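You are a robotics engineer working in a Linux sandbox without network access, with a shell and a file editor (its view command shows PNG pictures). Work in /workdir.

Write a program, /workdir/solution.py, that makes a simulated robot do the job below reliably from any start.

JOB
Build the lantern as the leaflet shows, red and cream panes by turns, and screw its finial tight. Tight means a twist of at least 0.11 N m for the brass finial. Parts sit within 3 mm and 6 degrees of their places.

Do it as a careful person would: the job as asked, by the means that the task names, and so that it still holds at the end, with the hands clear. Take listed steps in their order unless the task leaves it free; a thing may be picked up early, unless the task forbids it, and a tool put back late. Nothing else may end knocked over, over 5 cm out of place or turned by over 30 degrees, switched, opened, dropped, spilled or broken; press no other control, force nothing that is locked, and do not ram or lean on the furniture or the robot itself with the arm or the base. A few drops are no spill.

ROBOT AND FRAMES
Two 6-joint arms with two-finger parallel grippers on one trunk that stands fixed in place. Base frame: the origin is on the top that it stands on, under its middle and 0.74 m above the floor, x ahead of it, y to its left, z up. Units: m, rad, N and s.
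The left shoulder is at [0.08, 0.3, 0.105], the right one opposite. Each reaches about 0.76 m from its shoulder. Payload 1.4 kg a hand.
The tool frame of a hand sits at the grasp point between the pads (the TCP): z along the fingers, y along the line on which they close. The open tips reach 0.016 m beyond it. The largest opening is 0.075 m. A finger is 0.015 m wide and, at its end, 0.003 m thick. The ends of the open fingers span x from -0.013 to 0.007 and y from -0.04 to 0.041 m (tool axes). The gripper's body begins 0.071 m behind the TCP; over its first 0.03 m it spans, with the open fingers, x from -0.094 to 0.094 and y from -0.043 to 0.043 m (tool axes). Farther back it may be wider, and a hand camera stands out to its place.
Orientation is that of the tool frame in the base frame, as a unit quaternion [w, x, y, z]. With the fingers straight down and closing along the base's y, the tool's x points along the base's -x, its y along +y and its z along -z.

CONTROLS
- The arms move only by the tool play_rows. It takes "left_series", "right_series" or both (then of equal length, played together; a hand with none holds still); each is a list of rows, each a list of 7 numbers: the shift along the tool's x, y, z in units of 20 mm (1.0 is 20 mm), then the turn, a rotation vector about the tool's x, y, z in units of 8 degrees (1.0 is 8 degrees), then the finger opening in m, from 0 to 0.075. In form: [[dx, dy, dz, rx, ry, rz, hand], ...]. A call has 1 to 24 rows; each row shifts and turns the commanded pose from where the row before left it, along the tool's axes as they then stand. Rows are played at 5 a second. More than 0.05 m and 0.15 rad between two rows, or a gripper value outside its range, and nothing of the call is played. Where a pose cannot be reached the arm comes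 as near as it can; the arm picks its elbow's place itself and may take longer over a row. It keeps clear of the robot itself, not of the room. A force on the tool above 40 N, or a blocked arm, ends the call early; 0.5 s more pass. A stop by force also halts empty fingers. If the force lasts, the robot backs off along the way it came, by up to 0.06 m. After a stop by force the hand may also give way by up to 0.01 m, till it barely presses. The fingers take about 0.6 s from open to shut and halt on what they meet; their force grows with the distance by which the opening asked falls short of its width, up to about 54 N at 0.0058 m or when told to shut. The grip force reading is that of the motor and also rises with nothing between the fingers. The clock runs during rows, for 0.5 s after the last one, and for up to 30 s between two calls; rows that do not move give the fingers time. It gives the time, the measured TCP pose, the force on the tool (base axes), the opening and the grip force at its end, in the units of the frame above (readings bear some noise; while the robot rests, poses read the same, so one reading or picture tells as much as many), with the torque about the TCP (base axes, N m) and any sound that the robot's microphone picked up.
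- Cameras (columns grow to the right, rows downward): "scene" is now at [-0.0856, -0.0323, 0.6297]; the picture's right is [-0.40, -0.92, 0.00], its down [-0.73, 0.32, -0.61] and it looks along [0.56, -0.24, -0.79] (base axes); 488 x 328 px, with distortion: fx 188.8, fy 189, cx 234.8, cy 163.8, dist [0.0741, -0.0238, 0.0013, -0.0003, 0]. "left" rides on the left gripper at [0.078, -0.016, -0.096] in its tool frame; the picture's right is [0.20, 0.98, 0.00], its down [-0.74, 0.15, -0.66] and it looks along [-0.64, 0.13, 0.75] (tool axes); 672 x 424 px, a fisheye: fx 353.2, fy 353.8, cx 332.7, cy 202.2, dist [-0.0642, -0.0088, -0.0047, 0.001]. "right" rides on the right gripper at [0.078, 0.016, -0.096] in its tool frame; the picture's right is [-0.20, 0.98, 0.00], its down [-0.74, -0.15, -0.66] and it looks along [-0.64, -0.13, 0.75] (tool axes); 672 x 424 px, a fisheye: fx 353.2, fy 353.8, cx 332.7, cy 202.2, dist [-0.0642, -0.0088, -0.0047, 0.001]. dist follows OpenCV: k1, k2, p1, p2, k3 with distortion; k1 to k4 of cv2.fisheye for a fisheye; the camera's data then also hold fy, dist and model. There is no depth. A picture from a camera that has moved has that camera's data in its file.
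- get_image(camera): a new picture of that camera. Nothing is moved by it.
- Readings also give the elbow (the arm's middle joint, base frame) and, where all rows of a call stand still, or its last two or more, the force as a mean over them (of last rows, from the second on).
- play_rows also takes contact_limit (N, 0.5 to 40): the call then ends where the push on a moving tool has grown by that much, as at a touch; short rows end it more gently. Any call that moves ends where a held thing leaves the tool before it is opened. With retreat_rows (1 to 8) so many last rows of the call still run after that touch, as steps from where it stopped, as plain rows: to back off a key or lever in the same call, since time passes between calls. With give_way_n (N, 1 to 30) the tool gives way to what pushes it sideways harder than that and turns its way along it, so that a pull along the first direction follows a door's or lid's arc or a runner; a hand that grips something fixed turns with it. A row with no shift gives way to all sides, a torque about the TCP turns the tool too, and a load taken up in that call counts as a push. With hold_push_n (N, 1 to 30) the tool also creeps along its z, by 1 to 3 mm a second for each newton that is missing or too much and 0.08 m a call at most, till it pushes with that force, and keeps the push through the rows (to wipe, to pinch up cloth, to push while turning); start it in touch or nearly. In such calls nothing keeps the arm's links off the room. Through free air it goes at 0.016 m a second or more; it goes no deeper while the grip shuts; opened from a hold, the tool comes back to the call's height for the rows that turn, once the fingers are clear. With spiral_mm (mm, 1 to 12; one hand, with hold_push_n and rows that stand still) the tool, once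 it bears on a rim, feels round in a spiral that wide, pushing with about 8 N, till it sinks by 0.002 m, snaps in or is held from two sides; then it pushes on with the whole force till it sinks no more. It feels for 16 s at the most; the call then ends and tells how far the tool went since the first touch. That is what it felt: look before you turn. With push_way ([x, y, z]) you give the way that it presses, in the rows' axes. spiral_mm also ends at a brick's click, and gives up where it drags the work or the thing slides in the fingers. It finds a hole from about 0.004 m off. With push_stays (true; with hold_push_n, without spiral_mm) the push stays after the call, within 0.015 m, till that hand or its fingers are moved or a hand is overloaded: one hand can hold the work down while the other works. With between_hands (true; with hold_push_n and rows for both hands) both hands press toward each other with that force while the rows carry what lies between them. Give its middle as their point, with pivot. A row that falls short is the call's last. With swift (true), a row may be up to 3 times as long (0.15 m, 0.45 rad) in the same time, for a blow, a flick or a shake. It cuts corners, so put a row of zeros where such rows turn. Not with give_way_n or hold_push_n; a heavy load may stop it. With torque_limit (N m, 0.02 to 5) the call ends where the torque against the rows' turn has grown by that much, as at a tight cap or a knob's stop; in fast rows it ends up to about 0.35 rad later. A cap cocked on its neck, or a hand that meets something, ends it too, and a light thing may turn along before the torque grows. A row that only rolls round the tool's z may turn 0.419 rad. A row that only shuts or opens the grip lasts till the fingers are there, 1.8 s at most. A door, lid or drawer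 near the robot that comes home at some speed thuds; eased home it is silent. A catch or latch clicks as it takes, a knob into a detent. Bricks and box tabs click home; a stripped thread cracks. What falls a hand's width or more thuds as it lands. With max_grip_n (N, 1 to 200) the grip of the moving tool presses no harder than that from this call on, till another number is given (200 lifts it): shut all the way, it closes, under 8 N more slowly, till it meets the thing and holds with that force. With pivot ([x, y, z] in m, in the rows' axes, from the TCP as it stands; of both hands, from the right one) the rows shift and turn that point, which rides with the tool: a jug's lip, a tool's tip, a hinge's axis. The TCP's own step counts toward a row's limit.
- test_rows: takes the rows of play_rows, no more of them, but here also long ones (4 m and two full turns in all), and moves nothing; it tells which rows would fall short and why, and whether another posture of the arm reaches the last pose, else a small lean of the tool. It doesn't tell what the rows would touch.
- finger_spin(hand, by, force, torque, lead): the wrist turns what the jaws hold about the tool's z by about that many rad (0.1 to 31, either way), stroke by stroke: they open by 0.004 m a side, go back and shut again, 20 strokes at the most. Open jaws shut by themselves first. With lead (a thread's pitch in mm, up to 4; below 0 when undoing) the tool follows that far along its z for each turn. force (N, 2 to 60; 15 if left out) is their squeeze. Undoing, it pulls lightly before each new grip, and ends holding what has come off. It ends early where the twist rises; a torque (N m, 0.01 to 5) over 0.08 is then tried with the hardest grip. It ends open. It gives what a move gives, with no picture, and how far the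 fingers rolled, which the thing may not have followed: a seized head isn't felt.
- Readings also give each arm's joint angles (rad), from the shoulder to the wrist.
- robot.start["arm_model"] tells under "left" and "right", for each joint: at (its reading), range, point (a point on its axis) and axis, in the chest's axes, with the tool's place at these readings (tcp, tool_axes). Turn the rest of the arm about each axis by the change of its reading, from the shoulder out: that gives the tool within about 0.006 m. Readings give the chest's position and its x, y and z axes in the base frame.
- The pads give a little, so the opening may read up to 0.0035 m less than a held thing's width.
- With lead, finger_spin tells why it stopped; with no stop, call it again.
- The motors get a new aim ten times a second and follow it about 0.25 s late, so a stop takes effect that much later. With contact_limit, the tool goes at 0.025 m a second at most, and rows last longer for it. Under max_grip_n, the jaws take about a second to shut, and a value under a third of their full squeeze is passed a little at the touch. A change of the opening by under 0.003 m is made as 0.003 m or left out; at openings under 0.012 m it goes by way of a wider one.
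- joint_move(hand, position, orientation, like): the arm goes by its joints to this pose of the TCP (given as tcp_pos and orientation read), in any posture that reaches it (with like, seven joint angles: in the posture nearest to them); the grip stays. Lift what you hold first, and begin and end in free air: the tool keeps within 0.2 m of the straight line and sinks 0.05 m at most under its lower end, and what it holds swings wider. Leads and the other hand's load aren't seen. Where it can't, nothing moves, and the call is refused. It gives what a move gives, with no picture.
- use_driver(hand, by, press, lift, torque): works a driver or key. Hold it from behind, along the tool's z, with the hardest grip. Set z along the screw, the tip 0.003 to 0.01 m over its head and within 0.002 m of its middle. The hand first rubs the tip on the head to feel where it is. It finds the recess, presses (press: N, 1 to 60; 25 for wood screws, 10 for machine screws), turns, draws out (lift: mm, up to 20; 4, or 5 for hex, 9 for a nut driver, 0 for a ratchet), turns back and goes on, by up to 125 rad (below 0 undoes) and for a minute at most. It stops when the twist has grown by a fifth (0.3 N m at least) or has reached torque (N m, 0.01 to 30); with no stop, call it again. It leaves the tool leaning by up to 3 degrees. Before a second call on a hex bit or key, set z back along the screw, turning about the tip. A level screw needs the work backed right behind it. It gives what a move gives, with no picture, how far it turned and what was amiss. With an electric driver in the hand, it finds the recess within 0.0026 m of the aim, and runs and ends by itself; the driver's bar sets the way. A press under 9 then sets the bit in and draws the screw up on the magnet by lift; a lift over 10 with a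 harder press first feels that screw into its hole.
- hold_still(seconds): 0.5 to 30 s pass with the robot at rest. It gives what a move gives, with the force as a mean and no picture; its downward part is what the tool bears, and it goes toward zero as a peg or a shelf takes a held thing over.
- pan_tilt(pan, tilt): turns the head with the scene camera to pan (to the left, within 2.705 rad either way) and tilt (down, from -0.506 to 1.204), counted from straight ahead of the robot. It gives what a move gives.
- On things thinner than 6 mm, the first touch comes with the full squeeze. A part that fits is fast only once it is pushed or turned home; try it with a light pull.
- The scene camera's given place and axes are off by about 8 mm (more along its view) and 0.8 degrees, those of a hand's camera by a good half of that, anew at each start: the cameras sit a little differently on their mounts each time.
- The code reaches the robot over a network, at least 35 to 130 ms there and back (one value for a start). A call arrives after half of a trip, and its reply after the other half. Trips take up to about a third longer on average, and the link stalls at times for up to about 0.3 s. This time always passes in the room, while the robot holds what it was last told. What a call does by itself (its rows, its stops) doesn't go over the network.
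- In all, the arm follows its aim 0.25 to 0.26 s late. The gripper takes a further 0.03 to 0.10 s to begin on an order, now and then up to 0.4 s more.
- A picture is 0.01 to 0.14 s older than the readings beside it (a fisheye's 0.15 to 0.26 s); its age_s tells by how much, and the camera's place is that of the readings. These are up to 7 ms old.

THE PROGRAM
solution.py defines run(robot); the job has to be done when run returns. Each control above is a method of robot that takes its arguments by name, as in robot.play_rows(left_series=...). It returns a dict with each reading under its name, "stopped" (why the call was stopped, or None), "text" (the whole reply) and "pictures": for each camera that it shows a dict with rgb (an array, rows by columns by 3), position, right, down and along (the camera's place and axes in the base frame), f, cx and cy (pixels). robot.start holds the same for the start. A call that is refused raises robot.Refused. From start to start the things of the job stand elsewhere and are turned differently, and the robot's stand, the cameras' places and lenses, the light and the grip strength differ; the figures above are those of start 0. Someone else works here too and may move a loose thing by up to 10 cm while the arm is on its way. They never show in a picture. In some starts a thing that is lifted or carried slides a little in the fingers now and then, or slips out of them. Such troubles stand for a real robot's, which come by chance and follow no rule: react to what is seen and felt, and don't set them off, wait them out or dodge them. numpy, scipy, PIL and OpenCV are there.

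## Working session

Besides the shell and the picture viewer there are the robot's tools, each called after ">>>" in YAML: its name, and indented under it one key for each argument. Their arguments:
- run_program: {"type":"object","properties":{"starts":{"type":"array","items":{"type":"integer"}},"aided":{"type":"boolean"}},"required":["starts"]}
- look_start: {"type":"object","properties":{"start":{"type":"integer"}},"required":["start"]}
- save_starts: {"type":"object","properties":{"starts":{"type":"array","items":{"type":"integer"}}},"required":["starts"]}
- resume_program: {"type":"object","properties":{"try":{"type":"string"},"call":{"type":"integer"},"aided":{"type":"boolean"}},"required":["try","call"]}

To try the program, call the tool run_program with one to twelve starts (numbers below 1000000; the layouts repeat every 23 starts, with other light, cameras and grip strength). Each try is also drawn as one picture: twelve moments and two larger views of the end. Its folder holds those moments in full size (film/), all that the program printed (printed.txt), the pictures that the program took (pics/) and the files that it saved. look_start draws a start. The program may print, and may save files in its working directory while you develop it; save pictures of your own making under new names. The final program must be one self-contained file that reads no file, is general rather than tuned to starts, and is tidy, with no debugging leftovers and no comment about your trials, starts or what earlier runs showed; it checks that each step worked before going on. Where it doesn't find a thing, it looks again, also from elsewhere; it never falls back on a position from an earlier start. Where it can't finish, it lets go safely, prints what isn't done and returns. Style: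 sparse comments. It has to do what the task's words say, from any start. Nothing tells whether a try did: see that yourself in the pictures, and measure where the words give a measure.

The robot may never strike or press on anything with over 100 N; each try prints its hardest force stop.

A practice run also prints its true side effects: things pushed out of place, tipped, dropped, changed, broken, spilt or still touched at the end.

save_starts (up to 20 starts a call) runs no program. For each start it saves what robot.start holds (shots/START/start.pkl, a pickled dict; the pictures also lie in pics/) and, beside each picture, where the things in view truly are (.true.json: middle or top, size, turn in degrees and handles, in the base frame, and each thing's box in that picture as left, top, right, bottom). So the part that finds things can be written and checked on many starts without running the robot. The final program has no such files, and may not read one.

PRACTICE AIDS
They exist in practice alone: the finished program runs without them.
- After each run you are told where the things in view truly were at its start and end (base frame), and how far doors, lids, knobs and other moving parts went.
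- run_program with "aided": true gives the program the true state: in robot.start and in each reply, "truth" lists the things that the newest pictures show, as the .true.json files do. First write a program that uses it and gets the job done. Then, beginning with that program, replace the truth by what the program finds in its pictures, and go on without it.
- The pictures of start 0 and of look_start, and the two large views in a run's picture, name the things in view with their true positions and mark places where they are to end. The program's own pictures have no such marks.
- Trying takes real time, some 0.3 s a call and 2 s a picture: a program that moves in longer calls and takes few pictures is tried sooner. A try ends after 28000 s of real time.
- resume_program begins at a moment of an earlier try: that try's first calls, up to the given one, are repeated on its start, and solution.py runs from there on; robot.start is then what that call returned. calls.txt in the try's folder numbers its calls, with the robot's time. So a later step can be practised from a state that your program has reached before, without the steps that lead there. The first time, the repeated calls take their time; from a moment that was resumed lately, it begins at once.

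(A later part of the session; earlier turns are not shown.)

```bash
cd /workdir && wc -l src/* && cat tools/build.sh && cat src/a_geom.py src/b_vision.py
```

```text
  173 src/a_geom.py
  373 src/b_vision.py
  186 src/c_models.py
  261 src/d_arm.py
  195 src/e_find.py
  120 src/f_plan.py
  235 src/g_work.py
  120 src/h_hand.py
  312 src/i_build.py
  138 src/j_finial.py
   72 src/k_job.py
    8 src/z_run.py
 2193 total
#!/bin/bash
cd /workdir
if [ -z "$1" ]; then cat src/[a-z]_*.py > solution.py; else cat src/[a-y]_*.py dev/hooks.py "${@/#/dev/}" > solution.py; fi
python3 -m py_compile solution.py
"""Builds the table lantern: candle, six posts, red panes, cream panes, roof, finial.

The right hand does the work. Every part is placed by fitting a model of it to
pictures, since the arm's own readings are off by several millimetres and degrees.
"""
import collections
import contextlib
import copy
import functools
import itertools

import cv2
import numpy as np
from scipy.optimize import least_squares
from scipy.spatial.transform import Rotation

MM = 1e-3
DEG = np.pi / 180
X, Y, Z = np.eye(3)


# ---------------------------------------------------------------- rigid motions

def unit(v):
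    v = np.asarray(v, float)
    return v / (np.linalg.norm(v, axis=-1, keepdims=True) + 1e-15)


def length(v):
    return float(np.linalg.norm(v))


def skew(v):
    return np.array([[0, -v[2], v[1]], [v[2], 0, -v[0]], [-v[1], v[0], 0.0]])


def rot(v):
    a = length(v)
    if a < 1e-12:
        return np.eye(3)
    k = skew(np.asarray(v) / a)
    return np.eye(3) + np.sin(a) * k + (1 - np.cos(a)) * k @ k


def rotvec(r):
    return Rotation.from_matrix(r[:3, :3]).as_rotvec()


def pose(p=(0, 0, 0), r=None):
    t = np.eye(4)
    t[:3, 3] = p
    if r is not None:
        t[:3, :3] = r
    return t


def flat(x, y, yaw=0.0, z=0.0):
    return pose((x, y, z), rot(Z * yaw))


def inv(t):
    return pose(-t[:3, :3].T @ t[:3, 3], t[:3, :3].T)


def apply(t, points):
    return np.asarray(points) @ t[:3, :3].T + t[:3, 3]


def shifted(t, d):
    return pose(d) @ t


def nudged(t, d):
    """The pose shifted by d[:3] and turned by d[3:], in its own axes."""
    return t @ pose(d[:3], rot(d[3:]))


def gap(a, b):
    """The nudge that takes pose a to pose b."""
    d = inv(a) @ b
    return np.r_[d[:3, 3], rotvec(d)]


def turned(t, v, about):
    return pose(about) @ pose(r=rot(v)) @ pose(-np.asarray(about)) @ t


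def swing(a, b):
    """The smallest turn that takes direction a to direction b."""
    axis = np.cross(a, b)
    return unit(axis) * np.arctan2(length(axis), np.dot(a, b))


def wrap(a, period=2 * np.pi):
    return (a + period / 2) % period - period / 2


def heading(v):
    return float(np.arctan2(v[1], v[0]))


def bearing(a):
    return np.array([np.cos(a), np.sin(a), 0.0])


def lean(t):
    return float(np.arccos(np.clip(t[2, 2], -1, 1)))


def hand_axes(yaw, tilt=0.0):
    """Fingers down, then tilted towards the heading yaw; the camera is behind."""
    return rot(Z * yaw) @ rot(-Y * tilt) @ np.diag([-1.0, 1.0, -1.0])


# ---------------------------------------------------------------- arm kinematics

JOINT_RANGE = np.array([[-2.583, 3.019], [-1.536, 2.059], [0.035, 3.054],
                        [-1.536, 1.536], [0.035, 3.107], [-2.059, 2.059]])
SIGN = {"right": 1.0, "left": -1.0}
UPPER_ARM, FOREARM, WRIST = 0.264, np.array([-0.06, 0.0, 0.245]), 0.074
HAND = np.array([0.044, 0.0, 0.1663])


def shoulder(side):
    return np.array([0.06, -0.3 * SIGN[side], 0.105])


def chain(side, q):
    """The tool's pose, a point on each joint's axis, and the axes."""
    s = SIGN[side]
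    r1 = rot(Z * s * q[0])
    p1 = shoulder(side)
    p2 = p1 + r1[:, 0] * 0.02
    p3 = p2 + r1 @ rot(Y * q[1])[:, 2] * UPPER_ARM
    p4 = p3 + r1 @ rot(Y * (q[1] + q[2])) @ FOREARM
    r4 = r1 @ rot(Y * (q[1] + q[2] + q[3]))
    p5 = p4 + r4[:, 2] * WRIST
    r6 = r4 @ rot(X * s * (q[4] - np.pi / 2)) @ rot(Z * s * q[5])
    axes = np.array([s * Z, r1[:, 1], r1[:, 1], r1[:, 1], s * r4[:, 0], s * r6[:, 2]])
    return pose(p5 + r6 @ HAND, r6), np.array([p1, p2, p3, p4, p5, p5]), axes


def forward(side, q):
    return chain(side, q)[0]


def inverse(side, t):
    """Joint angles for a tool pose, and how far they stay within their ranges."""
    s = SIGN[side]
    w = t[:3, 3] - t[:3, :3] @ HAND - shoulder(side)
    a = heading(w)
    m = rot(-Z * a) @ t[:3, :3]
    sway = np.arcsin(np.clip(m[1, 2], -1, 1))
    pitch = np.arctan2(m[0, 2], m[2, 2]) % (2 * np.pi)
    roll = heading(((rot(Y * pitch) @ rot(-X * sway)).T @ m)[:, 0])
    u = np.hypot(w[0], w[1]) - 0.02 - WRIST * np.sin(pitch)
    v = w[2] - WRIST * np.cos(pitch)
    fore = length(FOREARM)
    c = (u * u + v * v - UPPER_ARM ** 2 - fore ** 2) / (2 * UPPER_ARM * fore)
    bend = np.arccos(np.clip(c, -1, 1))
    q2 = np.arctan2(u, v) - np.arctan2(fore * np.sin(bend), UPPER_ARM + fore * np.cos(bend))
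    q3 = bend + np.arctan2(-FOREARM[0], FOREARM[2])
    q = np.array([s * a, q2, q3, pitch - q2 - q3, np.pi / 2 - s * sway, s * roll])
    room = min((q - JOINT_RANGE[:, 0]).min(), (JOINT_RANGE[:, 1] - q).min(), 2 * (0.96 - c))
    return q, room


def bearing_from(side, p):
    return heading(np.asarray(p)[:2] - shoulder(side)[:2])


def radius_from(side, p):
    return length(np.asarray(p)[:2] - shoulder(side)[:2])


# ---------------------------------------------------------------- pictures

def ramp(x, low, high):
    return np.clip((x - low) / (high - low), 0, 1)


# By the log of red over green, the log of green over blue, and the brightness.
TINTS = {
    "wood": lambda u, v, b: ramp(u, 0.33, 0.47),
    "brass": lambda u, v, b: ramp(v - u, 0.25, 0.5) * ramp(b, 20, 35),
    "white": lambda u, v, b: ramp(u + v, 0.34, 0.24) * ramp(b, 45, 70),
    "red": lambda u, v, b: ramp(u - v, 0.55, 0.8),
}


class Picture:
    def __init__(self, data):
        self.rgb = np.asarray(data["rgb"], np.float32)
        self.soft = cv2.GaussianBlur(self.rgb, (0, 0), 0.6)
        u, _, v = np.linalg.svd(np.array([data["right"], data["down"], data["along"]], float).T)
        self.read = pose(data["position"], u @ v)
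        self.pose = self.read
        self.f = np.array([data["f"], data.get("fy", data["f"])], float)
        self.c = np.array([data["cx"], data["cy"]], float)
        self.k = np.r_[np.asarray(data.get("dist", []), float), np.zeros(5)][:5]
        self.fisheye = data.get("model") == "fisheye"
        self.size = np.array(self.rgb.shape[1::-1])
        self.blind = np.zeros(self.rgb.shape[:2], np.uint8)
        self.tints = {}

    def tint(self, name):
        """How much each pixel looks like a material, from 0 to 1."""
        if name not in self.tints:
            r, g, b = np.moveaxis(np.log(self.soft + 4), -1, 0)
            self.tints[name] = TINTS[name](r - g, g - b, self.soft.max(2)).astype(np.float32)
        return self.tints[name]

    def pixels(self, c):
        """Pixels of points given in the camera's axes."""
        k = self.k
        if self.fisheye:
            r = np.hypot(c[..., 0], c[..., 1]) + 1e-12
            t = np.minimum(np.arctan2(r, c[..., 2]), 1.35)
            s = t * t
            m = c[..., :2] * (t * (1 + s * (k[0] + s * (k[1] + s * (k[2] + s * k[3])))) / r)[..., None]
        else:
            x, y = (c[..., i] / np.maximum(c[..., 2], 1e-3) for i in (0, 1))
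            s = np.minimum(x * x + y * y, 3.0)
            g = 1 + s * (k[0] + s * (k[1] + s * k[4]))
            m = np.stack([x * g + 2 * k[2] * x * y + k[3] * (s + 2 * x * x),
                          y * g + 2 * k[3] * x * y + k[2] * (s + 2 * y * y)], -1)
        return m * self.f + self.c

    def project(self, points):
        return self.pixels(apply(inv(self.pose), points))

    def rays(self, uv):
        """Unit rays through pixels, in the camera's axes."""
        uv = np.asarray(uv, float)
        m = (uv - self.c) / self.f
        for _ in range(25):
            if self.fisheye:
                t = np.linalg.norm(m, axis=-1, keepdims=True)
                c = np.concatenate([unit(m) * np.sin(t), np.cos(t)], -1)
            else:
                c = unit(np.concatenate([m, np.ones_like(m[..., :1])], -1))
            m = m + 0.8 * (uv - self.pixels(c)) / self.f
        return c

    def on_level(self, uv, z):
        d = self.rays(uv) @ self.pose[:3, :3].T
        return self.pose[:3, 3] + d * ((z - self.pose[2, 3]) / np.minimum(d[..., 2], -1e-3))[..., None]

    def usable(self, uv, border=4):
        inside = ((uv > border) & (uv < self.size - 1 - border)).all(-1)
        if self.fisheye:
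            inside &= np.linalg.norm(uv - self.c, axis=-1) < 0.49 * self.size[0]
        i = np.clip(np.rint(uv), 0, self.size - 1).astype(int)
        return inside & (self.blind[i[..., 1], i[..., 0]] == 0)

    def sample(self, uv, image=None):
        image = self.soft if image is None else image
        m = np.ascontiguousarray(uv, np.float32).reshape(-1, 2)
        count = len(m)
        m = np.vstack([m, np.zeros((-count % 512 + 512, 2), np.float32)]).reshape(-1, 512, 2)
        out = cv2.remap(image, m, None, cv2.INTER_LINEAR, borderMode=cv2.BORDER_REPLICATE)
        return out.reshape((-1,) + image.shape[2:])[:count].reshape(uv.shape[:-1] + image.shape[2:])


# ---------------------------------------------------------------- models and their fit

# Colour steps across an edge, seen from its inner side to its outer side.
BRIGHTER = np.array([0.33, 0.33, 0.33])
GREENER = np.array([0.0, 1.0, 0.0])
BLUER = np.array([-0.5, 0.0, 1.3])
REDDER = np.array([1.5, -1.0, -0.5])
TO_BRASS = np.array([-0.1, 1.2, -0.6])
ANY = np.zeros(3)
OUTER, RING, HOLE, FOOT, HEAD, PIN, SILK, RIB = range(1, 9)


def marks_of(points, along, outward, step, tag):
    """Rows of point, direction, outer side, colour step and tag."""
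    n = len(points)
    return np.hstack([np.broadcast_to(a, (n, 3)) for a in (points, along, outward, step)] + [np.full((n, 1), tag)])


def spaced(a, b, count):
    a, b = np.asarray(a, float), np.asarray(b, float)
    return a + (b - a) * (np.arange(count)[:, None] + 0.5) / count


class Model:
    """Edges to look for, convex solids that hide them, and balls (x, y, z, radius) for its bulk."""

    def __init__(self):
        self.marks = np.zeros((0, 13))
        self.contours = []
        self.solids = []
        self.balls = np.zeros((0, 4))

    def line(self, a, b, outward, step, count, tag=0):
        self.marks = np.vstack([self.marks, marks_of(spaced(a, b, count), unit(np.subtract(b, a)), outward, step, tag)])

    def circle(self, centre, r, step, count, tag=0, outward=None):
        a = np.arange(count) * 2 * np.pi / count
        out = np.c_[np.cos(a), np.sin(a), 0 * a]
        rows = marks_of(np.asarray(centre) + r * out, np.cross(Z, out), out if outward is None else outward, step, tag)
        self.marks = np.vstack([self.marks, rows])

    def round(self, r0, z0, r1, z1, step, count, tag=0):
        """The outline of a cone or cylinder about the z axis."""
        r, z = spaced((r0, z0), (r1, z1), count).T
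        slope = (r1 - r0) / (z1 - z0)

        def contour(eye):
            c = (r + slope * (eye[2] - z)) / max(length(eye[:2]), 1e-6)
            ok = np.tile(np.abs(c) < 0.95, 2)
            a = heading(eye) + np.outer([-1, 1], np.arccos(c.clip(-1, 1))).ravel()
            out = np.c_[np.cos(a), np.sin(a), 0 * a]
            points = out * np.tile(r, 2)[:, None] + np.outer(np.tile(z, 2), Z)
            return marks_of(points, unit(Z + slope * out), out, step, tag)[ok]

        self.contours.append(contour)

    def rim(self, r, z, below, above, step, count, tag=0):
        """A round edge between faces with (r, z) normals, which counts where just one of them is seen."""
        a = np.arange(count) * 2 * np.pi / count
        out = np.c_[np.cos(a), np.sin(a), 0 * a]
        points, faces = out * r + z * Z, [out * n[0] + Z * n[1] for n in (below, above)]
        rows = marks_of(points, np.cross(Z, out), sum(faces), step, tag)
        self.contours.append(lambda eye: rows[np.prod([((eye - points) * n).sum(1) for n in faces], 0) < 0])

    def lathe(self, profile, step, spacing):
        """A solid turned about the z axis, from (r, z) points in mm that go up its side."""
        p = np.array([(0, profile[0][1])] + profile + [(0, profile[-1][1])]) * MM
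        normals = unit(np.diff(p, axis=0)[:, ::-1] * [1, -1])
        for (r0, z0), (r1, z1), below, above in zip(p[1:], p[2:], normals, normals[1:]):
            if below[0] * above[1] - below[1] * above[0] > 0:
                self.rim(r0, z0, below, above, step, 4 + int(r0 / 0.0004), OUTER)
            if z1 > z0:
                self.round(r0, z0, r1, z1, step, 1 + int((z1 - z0) / spacing), OUTER)
                self.prism((0, 0), r0, z0, r1, z1, 16 if max(r0, r1) > 0.005 else 8)

    def rod(self, a, b, r, step, count, tag=0):
        points, along = np.tile(spaced(a, b, count), (2, 1)), unit(np.subtract(b, a))
        sides = np.repeat([-1.0, 1.0], count)[:, None]

        def contour(eye):
            out = unit(np.cross(along, eye - points)) * sides
            return marks_of(points + r * out, along, out, step, tag)

        self.contours.append(contour)

    def crease(self, a, b, face, other, step, count, tag=0):
        """An edge between two faces, which counts where just one of them is seen."""
        rows = marks_of(spaced(a, b, count), unit(np.subtract(b, a)), np.add(face, other), step, tag)
        self.contours.append(lambda eye: rows[:count * int(np.dot(face, eye - a) * np.dot(other, eye - a) < 0)])

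    def prism(self, centre, r0, z0, r1, z1, sides=12):
        a = (np.arange(sides) + 0.5) * 2 * np.pi / sides
        c = np.cos(np.pi / sides)

        def walls(r, slope):
            n = np.c_[np.cos(a), np.sin(a), np.full(sides, -slope)]
            return np.c_[n, n[:, :2] @ np.asarray(centre)[:2] + r * c - slope * z0] / np.hypot(1, slope)

        slope = (r1 - r0) / (z1 - z0) * c
        bounds = [walls(max(r0, r1), 0.0)] * int(abs(slope) > 1)
        self.solids.append(np.vstack([walls(r0, slope), *bounds, [0, 0, 1, z1], [0, 0, -1, -z0]]))

    def box(self, low, high, t=np.eye(4)):
        self.solids.append(box_solid(low, high, t))

    def include(self, other, t):
        def contour(eye):
            m = other.seen_from(apply(inv(t), eye))
            return np.hstack([apply(t, m[:, :3]), m[:, 3:6] @ t[:3, :3].T, m[:, 6:9] @ t[:3, :3].T, m[:, 9:]])

        self.contours.append(contour)
        self.solids += [moved_solid(s, t) for s in other.solids]
        return self

    def seen_from(self, eye):
        return np.vstack([self.marks] + [contour(eye) for contour in self.contours])


def strung(a, b, count, radius=0.0):
    t = np.linspace(0, 1, count)[:, None]
    return np.c_[np.asarray(a) * (1 - t) + np.asarray(b) * t, np.full(count, radius)]


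def moved_balls(balls, t):
    return np.c_[apply(t, balls[:, :3]), balls[:, 3]]


def box_solid(low, high, t=np.eye(4)):
    return moved_solid(np.c_[np.vstack([np.eye(3), -np.eye(3)]), np.r_[high, -np.asarray(low)]], t)


def moved_solid(planes, t):
    n = planes[:, :3] @ t[:3, :3].T
    return np.c_[n, planes[:, 3] + n @ t[:3, 3]]


def hidden(points, eye, solids, grow=-0.0003):
    out = np.zeros(len(points), bool)
    d = eye - points
    for s in solids:
        k = d @ s[:, :3].T
        k[np.abs(k) < 1e-12] = 1e-12
        t = (s[:, 3] + grow - points @ s[:, :3].T) / k
        out |= np.where(k < 0, t, 0).max(1).clip(0) < np.where(k > 0, t, 1).min(1).clip(None, 1)
    return out


def find_edges(pic, uv, normal, step, reach):
    """For each mark the offset along its normal of the best colour step, and its strength."""
    s = np.arange(-reach - 1.5, reach + 1.51, 0.5)
    along = normal[:, ::-1] * [1, -1]
    grid = (uv[:, None, None] + normal[:, None, None] * s[None, :, None, None]
            + along[:, None, None] * np.array([-1.2, 0, 1.2])[None, None, :, None])
    v = pic.sample(grid).mean(2)
    rise = v[:, 4:] - v[:, :-4]
    signed = np.abs(step).sum(1) > 0
    g = np.where(signed[:, None], (rise * step[:, None]).sum(2), np.linalg.norm(rise, axis=2) * 0.6)
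    s = s[2:-2]
    peak = np.zeros_like(g, bool)
    peak[:, 1:-1] = (g[:, 1:-1] >= g[:, :-2]) & (g[:, 1:-1] > g[:, 2:])
    strength = g / (6 + 0.1 * v[:, 2:-2].mean(2))
    merit = np.where(peak, np.tanh(np.maximum(strength, 0) / 2.5) * np.exp(-0.5 * (s / (0.9 * reach)) ** 2), 0)
    k = merit.argmax(1).clip(1, len(s) - 2)
    i = np.arange(len(uv))
    a, b, c = g[i, k - 1], g[i, k], g[i, k + 1]
    fine = np.clip(0.5 * (a - c) / np.minimum(a - 2 * b + c, -1e-6), -0.5, 0.5)
    return s[k] + 0.5 * fine, np.where(merit[i, k] > 0, strength[i, k], 0)


class Fit:
    """A model's pose in the base frame, with what the edges tell about it (own axes)."""

    def __init__(self, t, info, pull, match, seen, marks, hits):
        self.pose, self.info, self.pull = t, info, pull
        self.match, self.seen = match, seen
        self.marks, self.hits = marks, hits

    def share(self, tag):
        mine = self.marks[:, 12] == tag
        return float(self.hits[mine].mean()) if mine.sum() >= 3 else 0.0


def outline(pic, model, t, others=()):
    """The marks of a model that a picture should show."""
    to_cam = inv(pic.pose) @ t
    eye = inv(to_cam)[:3, 3]
    marks = model.seen_from(eye)
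    marks = marks[pic.usable(pic.pixels(apply(to_cam, marks[:, :3])))]
    marks = marks[~hidden(marks[:, :3], eye, model.solids)]
    beside = marks[:, :3] + 0.0004 * unit(marks[:, 6:9])
    behind = beside + 0.004 * unit(beside - eye)
    if OUTER in marks[:, 12]:
        marks = marks[(marks[:, 12] != OUTER) | ~hidden(behind, 2 * beside - eye, model.solids, 0.0)]
    if len(others) and len(marks):
        marks = marks[~hidden(apply(t, marks[:, :3]), pic.pose[:3, 3], others, 0.0015)]
    return marks


def edge_rows(pic, marks, t, reach):
    to_cam = inv(pic.pose) @ t
    r = to_cam[:3, :3]
    c = apply(to_cam, marks[:, :3])
    uv = pic.pixels(c)
    slope = np.stack([(pic.pixels(c + 1e-5 * r[:, i]) - uv) / 1e-5 for i in range(3)], -1)
    normal = unit(np.einsum("nij,nj->ni", slope, marks[:, 3:6]))[:, ::-1] * [1, -1]
    side = np.einsum("ni,nij,nj->n", normal, slope, marks[:, 6:9])
    normal = normal * np.where(side < 0, -1, 1)[:, None]
    offset, strength = find_edges(pic, uv, normal, marks[:, 9:12], reach)
    g = np.einsum("ni,nij->nj", normal, slope)
    return np.hstack([g, np.cross(marks[:, :3], g)]), offset, strength


def fit(pics, model, guess, spread, reaches=(4, 3, 2, 2, 1.5), others=(), start=None):
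    """Fits a model to the edges in pictures; spread is the guess's 6 x 6 covariance or deviations."""
    pics = pics if isinstance(pics, (list, tuple)) else [pics]
    spread = np.asarray(spread, float)
    prior = np.linalg.inv(spread if spread.ndim == 2 else np.diag(spread ** 2 + 1e-14))
    t = guess if start is None else start
    for n, reach in enumerate(reaches):
        if n % 2 == 0:
            marks = [outline(p, model, t, others) for p in pics]
        rows = [edge_rows(p, m, t, reach) for p, m in zip(pics, marks) if len(m)]
        if not rows:
            return Fit(t, np.zeros((6, 6)), np.zeros(6), 0.0, 0, np.zeros((0, 13)), np.zeros(0, bool))
        jac, offset, strength = (np.concatenate(a) for a in zip(*rows))
        trust = np.clip((strength - 0.35) / 1.2, 0, 1) / 0.6 ** 2
        d = np.zeros(6)
        for scale in np.geomspace(reach, max(0.5, 0.25 * reach), 5):
            w = trust / (1 + ((offset - jac @ d) / scale) ** 2) ** 2
            info = jac.T @ (jac * w[:, None])
            d = np.linalg.solve(info + prior, jac.T @ (w * offset) + prior @ gap(t, guess))
        t = nudged(t, d)
    miss = offset - jac @ d
    hits = (np.abs(miss) < 0.8) & (strength > 0.6)
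    return Fit(t, info, jac.T @ (w * miss), float(hits.mean()), len(hits), np.vstack(marks), hits)


def sweep(pic, model, poses, blur=2.0, others=(), around=None, tag=None):
    """How well the model's edges, or those with a tag, meet the picture's at each of many nearby poses."""
    around = poses[len(poses) // 2] if around is None else around
    marks = outline(pic, model, around, others)
    marks = marks if tag is None else marks[marks[:, 12] == tag]
    if len(marks) < 8:
        return np.zeros(len(poses))
    marks = marks[::max(1, len(marks) // 160)]
    image = cv2.GaussianBlur(pic.rgb, (0, 0), blur * 0.6)
    to_cam = inv(pic.pose)
    base = apply(to_cam @ around, marks[:, :3])
    r = (to_cam @ around)[:3, :3]
    uv = pic.pixels(base)
    normal = unit(pic.pixels(base + 1e-5 * marks[:, 3:6] @ r.T) - uv)[:, ::-1] * [1, -1]
    side = ((pic.pixels(base + 1e-5 * marks[:, 6:9] @ r.T) - uv) * normal).sum(1)
    normal = normal * np.where(side < 0, -blur, blur)[:, None] * 0.75
    t = to_cam @ np.asarray(poses)
    uv = pic.pixels(np.einsum("kij,nj->kni", t[:, :3, :3], marks[:, :3]) + t[:, None, :3, 3])
    a, b = pic.sample(uv - normal, image), pic.sample(uv + normal, image)
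    signed = np.abs(marks[:, 9:12]).sum(1) > 0
    g = np.where(signed, ((b - a) * marks[:, 9:12]).sum(2), 0.4 * np.linalg.norm(b - a, axis=2))
    return (np.tanh(g / (12 + 0.1 * (a + b).mean(2))) * pic.usable(uv)).mean(1)


def spread_at(frame, deviations, t):
    """The root of the covariance of pose t, where it is uncertain along and about another frame's axes."""
    r, p = (inv(t) @ frame)[:3, :3], (inv(t) @ frame)[:3, 3]
    return np.block([[r, skew(p) @ r], [0 * r, r]]) * deviations


def hunt(pic, model, guess, frame, deviations, others=(), count=2500):
    """Fits a model that may be far from its guess, by deviations along and about a frame's axes."""
    rng, in_frame, around = np.random.default_rng(0), inv(frame) @ guess, guess
    kept = np.zeros((1, 6))
    for blur, noise in ((9, 1.2), (7, 0.5), (5, 0.25), (3.5, 0.12), (2.5, 0.06)):
        tries = np.vstack([kept, kept[np.arange(count) % len(kept)] + noise * rng.normal(size=(count, 6))])
        moves = np.tile(np.eye(4), (len(tries), 1, 1))
        moves[:, :3, 3] = (tries * deviations)[:, :3]
        moves[:, :3, :3] = Rotation.from_rotvec((tries * deviations)[:, 3:]).as_matrix()
        poses = frame @ moves @ in_frame
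        order = np.argsort(0.002 * (tries ** 2).sum(1) - sweep(pic, model, poses, blur, others, around))
        kept, around = tries[order[:40]], poses[order[0]]
    root = spread_at(frame, deviations, around)
    fits = [fit(pic, model, poses[k], root @ root.T / 9, (6, 5, 4, 3, 2, 2, 1.5), others) for k in order[:30:10]]
    return max(fits, key=lambda f: f.match)
```

```bash
cd /workdir && cat src/c_models.py src/d_arm.py
```

```text
# ---------------------------------------------------------------- the parts

BASE_R, SOCKET_R, SOCKET_TOP, FLOOR, RING_TOP = 0.0919, 0.072, 0.031, 0.019, 0.028
SLOT_R, SLOT_FLOOR = SOCKET_R * np.cos(30 * DEG), 0.018
POST_LENGTH, CANDLE_TOP, FINIAL_R = 0.146, 0.0455, 0.0125
ROOF_Z, HUB_R, HUB_TOP, STUD_TOP = 0.153, 0.0148, 0.058, 0.068
PANE = np.array([0.005, 0.052, 0.132])


def socket_place(k):
    return flat(0, 0, k * 60 * DEG) @ pose((SOCKET_R, 0, FLOOR))


def slot_place(k):
    """x points outwards, through the pane."""
    return flat(0, 0, (k * 60 + 30) * DEG) @ pose((SLOT_R, 0, SLOT_FLOOR))


def corners(r, count):
    return np.array([r * bearing(2 * np.pi * k / count)[:2] for k in range(count)])


def hexagon_balls(r, z, radius):
    c = np.c_[corners(r, 6), np.full(6, z)]
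    return np.vstack([strung(c[k - 1], c[k], 2 + int(r / 0.012), radius)[1:] for k in range(6)])


def make_base():
    m = Model()
    m.balls = np.vstack([hexagon_balls(BASE_R - 0.003, 0.004, 0.004), hexagon_balls(0.079, 0.022, 0.007)])
    m.circle((0, 0, RING_TOP), 0.0192, TO_BRASS, 36, RING)
    m.circle((0, 0, RING_TOP), 0.0231, -TO_BRASS, 36, RING)
    m.prism((0, 0), BASE_R, 0, BASE_R, 0.007, 6)
    m.prism((0, 0), 0.086, 0, 0.086, FLOOR, 6)
    for k in range(6):
        c = socket_place(k)[:3, 3] * [1, 1, 0]
        m.circle(c + SOCKET_TOP * Z, 0.0040, BRIGHTER, 12, HOLE)
        m.circle(c + SOCKET_TOP * Z, 0.009, ANY, 14)
        m.prism(c, 0.009, 0, 0.009, SOCKET_TOP)
        t = slot_place(k)
        top = SOCKET_TOP - SLOT_FLOOR - 0.0002
        for s in (-1, 1):
            ends = np.array([[0, -0.025, top], [0, 0.025, top]])
            m.line(*apply(t, ends + X * s * 0.003), t[:3, 0] * s, BRIGHTER, 7)
            m.line(*apply(t, ends + X * s * 0.00625), t[:3, 0] * s, ANY, 6)
            m.box((s * 0.0046 - 0.0016, -0.027, 0), (s * 0.0046 + 0.0016, 0.027, top), t)
        a, b = bearing(k * 60 * DEG), bearing((k + 1) * 60 * DEG)
        for r, z, step in ((BASE_R, 0.0008, GREENER), (BASE_R, 0.007, ANY), (0.0865, FLOOR, ANY)):
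            m.line(a * r + z * Z, b * r + z * Z, t[:3, 0] - (z < 0.001) * Z, step, 8)
    return m


# A finger in the tool's axes: z, then the x of its slanted edge and its thickness.
FINGER = np.array([[0.016, -0.005, 0.0027], [0.007, -0.0115, 0.0047], [-0.0105, -0.028, 0.008],
                   [-0.023, -0.040, 0.013], [-0.036, -0.062, 0.019], [-0.056, -0.094, 0.027],
                   [-0.066, -0.094, 0.027]])
FINGER_BACK = 0.007


def finger_corners(opening, s):
    return np.array([[[x, s * (opening / 2 + y), z] for x in (FINGER_BACK, edge) for y in (0, thick)]
                     for z, edge, thick in FINGER])


def blind_out_hand(pic, tool, opening, margin):
    """Marks the pixels that the hand itself covers."""
    parts = [np.array([[x, y, -0.06] for x in np.linspace(-0.094, 0.012, 6) for y in np.linspace(-0.07, 0.07, 9)]
                      + [[0.012, y, -0.1] for y in np.linspace(-0.07, 0.07, 9)])]
    for s in (-1, 1):
        c = finger_corners(opening, s)
        parts += [np.vstack(pair) for pair in zip(c, c[1:])]
    pic.blind[:] = 0
    for points in parts:
        cv2.fillConvexPoly(pic.blind, cv2.convexHull(np.rint(pic.project(apply(tool, points))).astype(np.int32)), 1)
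    pic.blind = cv2.dilate(pic.blind, cv2.getStructuringElement(cv2.MORPH_ELLIPSE, (2 * margin + 1,) * 2))


def blind_out(pic, balls, margin=3):
    uv = pic.project(balls[:, :3])
    reach = pic.f[0] * balls[:, 3] / np.linalg.norm(balls[:, :3] - pic.pose[:3, 3], axis=1) + margin
    points = (uv[:, None] + reach[:, None, None] * corners(1.0, 8)).reshape(-1, 2)
    cv2.fillConvexPoly(pic.blind, cv2.convexHull(np.rint(points).astype(np.int32)), 1)


def make_fingers(opening):
    m = Model()
    for s in (-1, 1):
        c = finger_corners(opening, s)
        for i, count in ((0, 5), (1, 8), (2, 5), (3, 5)):
            m.line(c[i, 1], c[i + 1, 1], s * Y, ANY, count)
        m.line(c[0, 0], c[0, 1], Z, ANY, 3)
        for i, count in ((0, 4), (1, 8)):
            m.line(c[i, 2], c[i + 1, 2], -s * Y, ANY, count)
    return m


def make_post():
    m = Model()
    half = [(1.75, 0), (3.85, 4), (3.85, 12), (6.3, 12)]
    m.lathe(half + [(r, 146 - z) for r, z in half[::-1]], GREENER, 0.005)
    for end, s, tag in ((0.0, 1, FOOT), (POST_LENGTH, -1, HEAD)):
        m.circle((0, 0, end + s * 0.0174), 0.00645, -TO_BRASS, 20, tag, -s * Z)
        m.circle((0, 0, end + s * 0.02075), 0.00645, -TO_BRASS, 20, tag, s * Z)
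    m.balls = np.vstack([strung(0.018 * Z, 0.128 * Z, 14, 0.0065), strung(0.004 * Z, 0.142 * Z, 24, 0.004)])
    return m


def make_pane(to_silk=None, proud=0.0):
    m = Model()
    x, y, z, frame = PANE[0] / 2, PANE[1] / 2, PANE[2], 0.004
    m.box((-x, -y, 0), (x, y, z))
    for s, w in itertools.product((-1, 1), repeat=2):
        end = z * (w > 0)
        m.crease((s * x, w * y, 0), (s * x, w * y, z), s * X, w * Y, GREENER, 16)
        m.crease((s * x, -y, end), (s * x, y, end), s * X, w * Z, GREENER, 10)
        m.crease((-x, s * y, end), (x, s * y, end), s * Y, w * Z, GREENER, 4)
        if to_silk is not None:
            face, inner, end = s * (x + proud), y - frame, end - w * frame
            m.line((face, w * inner, frame), (face, w * inner, z - frame), -w * Y, to_silk, 16, SILK)
            m.line((face, -inner, end), (face, inner, end), -w * Z, to_silk, 10, SILK)
    m.balls = np.vstack([strung((0, w, x), (0, w, z - x), 13, x) for w in np.linspace(x - y, y - x, 6)])
    return m


def make_candle():
    m = Model()
    m.lathe([(19, 0), (19, CANDLE_TOP / MM)], ANY, 0.005)
    m.circle((0, 0, CANDLE_TOP), 0.019, -Z, 36, RING)
    m.round(0.0043, 0.0523, 0.001, 0.066, BLUER, 4, PIN)
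    m.rim(0.0043, 0.0523, (1, -0.4), (1, 0.25), BLUER, 12, PIN)
    m.prism((0, 0), 0.0035, CANDLE_TOP, 0.002, 0.066, 6)
    m.balls = np.vstack([strung((*p, 0.002), (*p, CANDLE_TOP - 0.002), 4, 0.002) for p in corners(0.017, 12)]
                        + [[0, 0, 0.06, 0.006]])
    return m


def make_roof():
    m = Model()
    under, eave = 0.013, 0.017
    ribs = [(0.024, 0.037), (0.0483, 0.0259), (0.085, 0.0187)]
    m.prism((0, 0), BASE_R, under, BASE_R, eave, 6)
    m.prism((0, 0), BASE_R - 0.001, eave, 0.0483, 0.025, 6)
    m.prism((0, 0), 0.0483, 0.025, 0.024, 0.036, 6)
    m.prism((0, 0), HUB_R, under, HUB_R, HUB_TOP, 16)
    m.prism((0, 0), 0.0017, HUB_TOP, 0.0017, STUD_TOP, 6)
    m.circle((0, 0, HUB_TOP), HUB_R, ANY, 28, RING)
    m.circle((0, 0, 0.0361), HUB_R, BRIGHTER, 20)
    m.round(HUB_R, 0.0361, HUB_R, HUB_TOP, BRIGHTER, 5)
    m.round(0.0021, HUB_TOP, 0.0021, STUD_TOP, -TO_BRASS, 4, PIN)
    for k in range(6):
        a, b, out = bearing(k * 60 * DEG), bearing((k + 1) * 60 * DEG), bearing((k * 60 + 30) * DEG)
        for (r0, z0), (r1, z1) in zip(ribs, ribs[1:]):
            m.rod(a * r0 + z0 * Z, a * r1 + z1 * Z, 0.00086, -TO_BRASS, 6, RIB)
        m.crease(a * BASE_R + eave * Z, b * BASE_R + eave * Z, out, Z + 0.2 * out, GREENER, 12)
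        m.crease(a * BASE_R + under * Z, b * BASE_R + under * Z, out, -Z, GREENER, 12)
        m.prism(a * SOCKET_R, 0.009, 0, 0.009, under, 6)
        m.box((-0.005, -0.03, 0), (0.005, 0.03, under), shifted(slot_place(k), -Z * SLOT_FLOOR))
    m.balls = np.vstack([hexagon_balls(BASE_R - 0.002, 0.015, 0.003), hexagon_balls(SOCKET_R + 0.002, 0.007, 0.007),
                         hexagon_balls(0.05, 0.02, 0.007), hexagon_balls(0.025, 0.025, 0.012)])
    return m


def make_finial():
    m = Model()
    m.lathe([(12.7, 0), (12.7, 12), (9, 12), (11.6, 17.5), (11.9, 20.5), (6, 27.5), (7.2, 31.2), (0.5, 41.5)], BLUER, 0.003)
    m.circle((0, 0, 0), 0.0031, BRIGHTER, 10, HOLE)
    m.balls = np.array([(*p, 0.002, 0.002) for p in corners(0.0107, 10)] + [(0, 0, 0.02, 0.012), (0, 0, 0.035, 0.006)])
    return m


def make_rack(model, places, half):
    m = Model()
    for t in places:
        m.include(model, t)
    m.box(np.multiply(half, [-1, -1, 0]), half)
    return m


BASE, POST, CANDLE, ROOF, FINIAL = make_base(), make_post(), make_candle(), make_roof(), make_finial()
RED, CREAM = make_pane(REDDER, 0.0004), make_pane(GREENER)
POST_PLACES = [pose((x, y, 0.002)) for x in (-0.023, 0.023) for y in (-0.046, 0, 0.046)]
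PANE_PLACES = [pose(((k - 2.5) * 0.045, 0, 0.003)) for k in range(6)]
POST_RACK = make_rack(POST, POST_PLACES, (0.039, 0.065, 0.014))
PANE_RACK = make_rack(make_pane(), PANE_PLACES, (0.128, 0.036, 0.015))


# ---------------------------------------------------------------- the arm

class Trouble(Exception):
    """A step did not come off."""


CAMERA = {"right": pose((0.0783, 0.0162, -0.0965), rot([-0.5155, -0.632, 1.6894])),
          "left": pose((0.0783, -0.0162, -0.0965), rot([-0.5994, -0.4882, 1.3036]))}

# What differs from the readings, with its usual value and its spread.
OFFSETS, MOUNT, STAND, BACKLASH, SAG = slice(0, 6), slice(6, 12), slice(12, 15), slice(15, 21), slice(21, 25)
USUAL = np.r_[np.zeros(15), np.array([0.12, 0.05, 0.02, 0.05, 0.07, 0.12, 1.3, -1.4, 4.7, 3.8]) * DEG]
SPREAD = np.r_[0.05 * DEG, [2.5 * DEG] * 5, [5 * MM] * 3, [0.7 * DEG] * 3, 2 * MM, [1.2 * DEG] * 2,
               [0.06 * DEG] * 6, [0.8 * DEG] * 4]
STIFFNESS = np.array([80.0, 80.0, 80.0, 10.0, 10.0, 10.0])
SHAKE = np.r_[[0.6 * MM] * 3, [0.14 * DEG] * 3]
OPEN = 0.075


def jacobian(side, q, point=None):
    t, points, axes = chain(side, q)
    return np.vstack([np.cross(axes, (t[:3, 3] if point is None else point) - points).T, axes.T])


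def leeway(q):
    """How far motor angles stay within their ranges; a stretched elbow leaves the wrist less pitch."""
    bend = max(q[2] - 14 * DEG, 0.1)
    return min((q - JOINT_RANGE[:, 0]).min(), (JOINT_RANGE[:, 1] - q).min(), JOINT_RANGE[3, 1] - 0.028 / bend - q[3])


class Arm:
    """One arm, with the difference between its motors' readings and its true pose."""

    def __init__(self, robot, side):
        self.robot, self.side = robot, side
        self.errors, self.origin, self.doubt = USUAL.copy(), np.eye(4), 0.04
        self.slack = np.zeros(6)
        self.q = None
        self.read(robot.start)
        self.aim = None
        self.opening, self.load = OPEN, 0.0

    def read(self, reply):
        get = lambda name: np.array(reply[f"{self.side}_{name}"], float)
        self.pass_through(get("joint angles")[[0, 1, 3, 4, 5, 6]])
        self.reply = reply
        self.force, self.torque = get("contact_force"), get("torque")
        self.width = float(get("gripper_width"))

    def pass_through(self, q):
        if self.q is not None:
            self.slack = np.clip(self.slack - (q - self.q) / (0.15 * DEG), -1, 1)
        self.q = q

    def links(self, q, slack=0.0, errors=None, levers=None):
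        errors = self.errors if errors is None else errors
        levers = jacobian(self.side, q)[2] if levers is None else levers
        return q + errors[OFFSETS] + errors[BACKLASH] * slack - np.r_[0, errors[SAG], 0] * levers

    def stand(self, errors=None):
        z, roll, pitch = (self.errors if errors is None else errors)[STAND]
        return self.origin @ pose(Z * z, rot([roll, pitch, 0.0]))

    def tool_at(self, q, slack=0.0, errors=None, levers=None):
        return self.stand(errors) @ forward(self.side, self.links(q, slack, errors, levers))

    def mount(self, errors=None):
        return nudged(CAMERA[self.side], (self.errors if errors is None else errors)[MOUNT])

    @property
    def tool(self):
        return self.tool_at(self.q, self.slack)

    def motors(self, tool):
        """Motor angles for a true tool pose, and how far they stay within their ranges."""
        links, room = inverse(self.side, inv(self.stand()) @ tool)
        q = 2 * links - self.links(links)
        return q, min(room + 0.1, leeway(q))

    def bulk(self):
        """Boxes around the arm's links and its hand."""
        t, p, _ = chain(self.side, self.links(self.q))
        t, p, spread = self.stand() @ t, apply(self.stand(), p), self.width / 2 + 0.027
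        boxes = [((-0.094, -0.045, -0.2), (0.102, 0.045, -0.06), t), ((-0.094, -spread, -0.06), (0.007, spread, -0.03), t),
                 ((-0.05, 0.011 - spread, -0.03), (0.007, spread - 0.011, 0.016), t)]
        boxes += [((-0.04, -0.04, -0.04), (0.04, 0.04, length(b - a) + 0.04), pose(a, rot(swing(Z, b - a))))
                  for a, b in zip(p[1:], p[2:5])]
        return [box_solid(np.subtract(low, self.doubt), np.add(high, self.doubt), t) for low, high, t in boxes]

    def picture(self, margin=4):
        pic = Picture(self.robot.get_image(camera=self.side)["pictures"][self.side])
        pic.q, pic.slack, pic.width = self.q, self.slack, self.width
        self.place(pic, margin)
        return pic

    def place(self, pic, margin=4):
        pic.tool = self.tool_at(pic.q, pic.slack)
        pic.pose = pic.tool @ self.mount()
        blind_out_hand(pic, pic.tool, pic.width, margin)

    def friction(self, q):
        """How far each command lies from its joint at ease, and how far beyond that it must go to move it."""
        levers = jacobian(self.side, q)[2]
        return (levers * (np.array([0, 0.5, 0.9, 0, 3.7, 0]) * DEG + self.load / STIFFNESS),
                np.maximum([0.36, 0.35, 0.95, 0.8, 0.66, 0.8], np.abs(levers) * [0, 3.7, 0, 7.5, 0, 0]) * DEG)

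    def sync(self):
        """Makes the commanded pose known again."""
        q = np.clip(self.q + self.friction(self.q)[0], JOINT_RANGE[:, 0] + 0.01, JOINT_RANGE[:, 1] - 0.01)
        t = forward(self.side, q)
        x, y, z, w = Rotation.from_matrix(t[:3, :3]).as_quat()
        self.read(self.robot.joint_move(hand=self.side, position=t[:3, 3].tolist(), orientation=[w, x, y, z],
                                        like=np.insert(q, 2, 0.0).tolist()))
        self.aim = q

    def play(self, aims, pace=1.0, rest=3, **options):
        """Leads the command through motor angles, in rows as long as the pace allows."""
        if self.aim is None:
            self.sync()
        rows, q, last = [], self.aim, forward(self.side, self.aim)
        for aim in aims:
            aim = np.clip(aim, JOINT_RANGE[:, 0] + 0.002, JOINT_RANGE[:, 1] - 0.002)
            marks = [forward(self.side, q + (aim - q) * k / 4) for k in range(5)]
            steps = np.array([gap(a, b) for a, b in zip(marks, marks[1:])]) * 4
            count = int(np.ceil(max(np.linalg.norm(steps[:, :3], axis=1).max() / 0.04,
                                    np.linalg.norm(steps[:, 3:], axis=1).max() / 0.135, 1e-6) / pace))
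            for k in range(count):
                t = forward(self.side, q + (aim - q) * (k + 1) / count)
                d = gap(last, t)
                rows.append([*(d[:3] / 0.02), *(d[3:] / (8 * DEG)), self.opening])
                last = t
            q = aim
        rows += [[0.0] * 6 + [self.opening]] * rest
        self.aim = q
        for k in range(0, len(rows), 24):
            series = {f"{self.side}_series": [[float(v) for v in row] for row in rows[k:k + 24]]}
            self.read(self.robot.play_rows(**series, **options))
            if self.reply["stopped"] or "out of reach" in self.reply["text"]:
                self.aim = None
                return False
        return True

    def lead(self, path):
        """Commands that make the sticky joints follow motor angles."""
        aims, last, side = [], self.q, np.zeros(6)
        for q in path:
            moves = np.abs(q - last) > 0.08 * DEG
            side = np.where(moves, np.sign(q - last), side)
            last = np.where(moves, q, last)
            ease, band = self.friction(q)
            aims.append(q + ease + side * band)
        return aims

    def follow(self, path, pace=1.0, **options):
        if self.aim is None:
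            self.sync()
        aims = self.lead(path)
        for q in path[:-1]:
            self.pass_through(q)
        return self.play(aims, pace, **options)

    def slide(self, tool, step=0.01, **options):
        """Goes to a tool pose in a straight line."""
        return self.follow([self.motors(t)[0] for t in between(self.tool, tool, step)], **options)

    def inch(self, step):
        """Urges some joints on by a little, and leaves the others at ease."""
        if self.aim is None:
            self.sync()
        ease, band = self.friction(self.q)
        way = np.sign(step)
        lag = np.maximum((self.aim - self.q - ease) * way, 0.72 * band)
        return self.play([self.q + ease + way * (lag + 0.05 * DEG) + 0.7 * step], rest=0)

    def settle(self, tool, near=0.25 * DEG, tries=8):
        """Brings each joint near its angle for a tool pose."""
        goal = inverse(self.side, inv(self.stand()) @ tool)[0]
        for _ in range(tries):
            miss = goal - self.links(self.q, self.slack)
            miss[np.abs(miss) < near * np.array([0.6, 1.4, 1.6, 1, 1, 1])] = 0
            if not miss.any() or not self.inch(miss):
                return

    def arc(self, place):
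        """The way that the shoulder alone moves a place, for each metre of height."""
        way = jacobian(self.side, self.q, place)[:3, 1]
        return way / min(way[2], -0.08) * [1, 1, 0] + Z

    def steer(self, tip, goal, near, tries=14):
        """Brings a point of the tool near a goal: across the fingers, along them, and in height."""
        across = unit(self.tool[:3, 1] * [1, 1, 0])
        axes = np.array([across, np.cross(Z, across)])
        axes = np.vstack([axes - np.outer(axes @ self.arc(goal), Z), Z]) / np.asarray(near)[:, None]
        joints, last = [0, 1, 3], 0.0
        for _ in range(tries):
            place = apply(self.tool, tip)
            miss = axes @ (goal - place)
            if max(length(miss[:2]), abs(miss[2])) < 1:
                return True
            levers = axes @ jacobian(self.side, self.q, place)[:3]
            if last * np.linalg.solve(levers[:, joints], miss)[2] < 0:
                joints[2] = 5 - joints[2]
            wanted = np.linalg.solve(levers[:, joints], miss)
            step = np.zeros(6)
            step[joints] = wanted * (np.linalg.norm(levers[:, joints] * wanted, axis=0) > 0.55)
            last = step[joints[2]] or last
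            if not self.inch(step):
                break
        return False

    def lower(self, tip, height):
        """Lets a point of the tool down lightly by the shoulder alone; false where something bears it first."""
        stalls = 0
        while apply(self.tool, tip)[2] > height:
            before = apply(self.tool, tip)[2]
            ease, band = self.friction(self.q)
            ease[1] += 1.45 * band[1] + (0.15 + 0.2 * stalls) * DEG
            moved = self.play([self.q + ease], rest=0) and before - apply(self.tool, tip)[2] > 0.0004
            stalls = 0 if moved else stalls + 1
            if stalls == 4 or stalls >= 2 and self.force[2] > 2.2:
                return False
        return True

    def relax(self):
        self.play([self.q + self.friction(self.q)[0]], rest=0)

    def grip(self, opening, **options):
        self.opening = opening
        self.play([], **options)
        return self.width


def between(a, b, step):
    d = gap(a, b)
    count = int(np.ceil(max(length(d[:3]), 0.15 * length(d[3:]), 1e-6) / step))
    return [nudged(a, d * (k + 1) / count) for k in range(count)]


def calibrate(arm, sightings, fingers):
    """Fits the arm's errors to lists of (picture, fit), one for each thing that lies flat on the table."""
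    sights = [(k, p, jacobian(arm.side, p.q)[2], inv(p.pose) @ same_turn(f.pose, seen[0][1].pose),
               np.linalg.inv(np.linalg.cholesky(np.linalg.inv(f.info / 4 + np.eye(6)) + np.diag(SHAKE ** 2))))
              for k, seen in enumerate(sightings) for p, f in seen]
    count = len(USUAL)

    def misses(x):
        errors, places = x[:count], [flat(*v) for v in x[count:].reshape(-1, 3)]
        mount = arm.mount(errors)
        rows = [weight @ gap(inv(arm.tool_at(p.q, p.slack, errors, levers) @ mount) @ places[k], seen)
                for k, p, levers, seen, weight in sights]
        rows = [r / (1 + r @ r / 16) ** 0.25 for r in rows]
        rows += [gap(mount, seen) / np.r_[[1.0 * MM] * 3, [0.6 * DEG] * 3] for seen in fingers]
        return np.concatenate(rows + [(errors - USUAL) / SPREAD])

    places = [np.r_[seen[0][1].pose[:2, 3], heading(seen[0][1].pose[:3, 0])] for seen in sightings]
    x = least_squares(misses, np.concatenate([arm.errors] + places), ftol=1e-3,
                      x_scale=np.r_[SPREAD, np.full(3 * len(places), 0.02)]).x
    arm.errors, arm.doubt = x[:count], 0.0
    return [flat(*v) for v in x[count:].reshape(-1, 3)]
```

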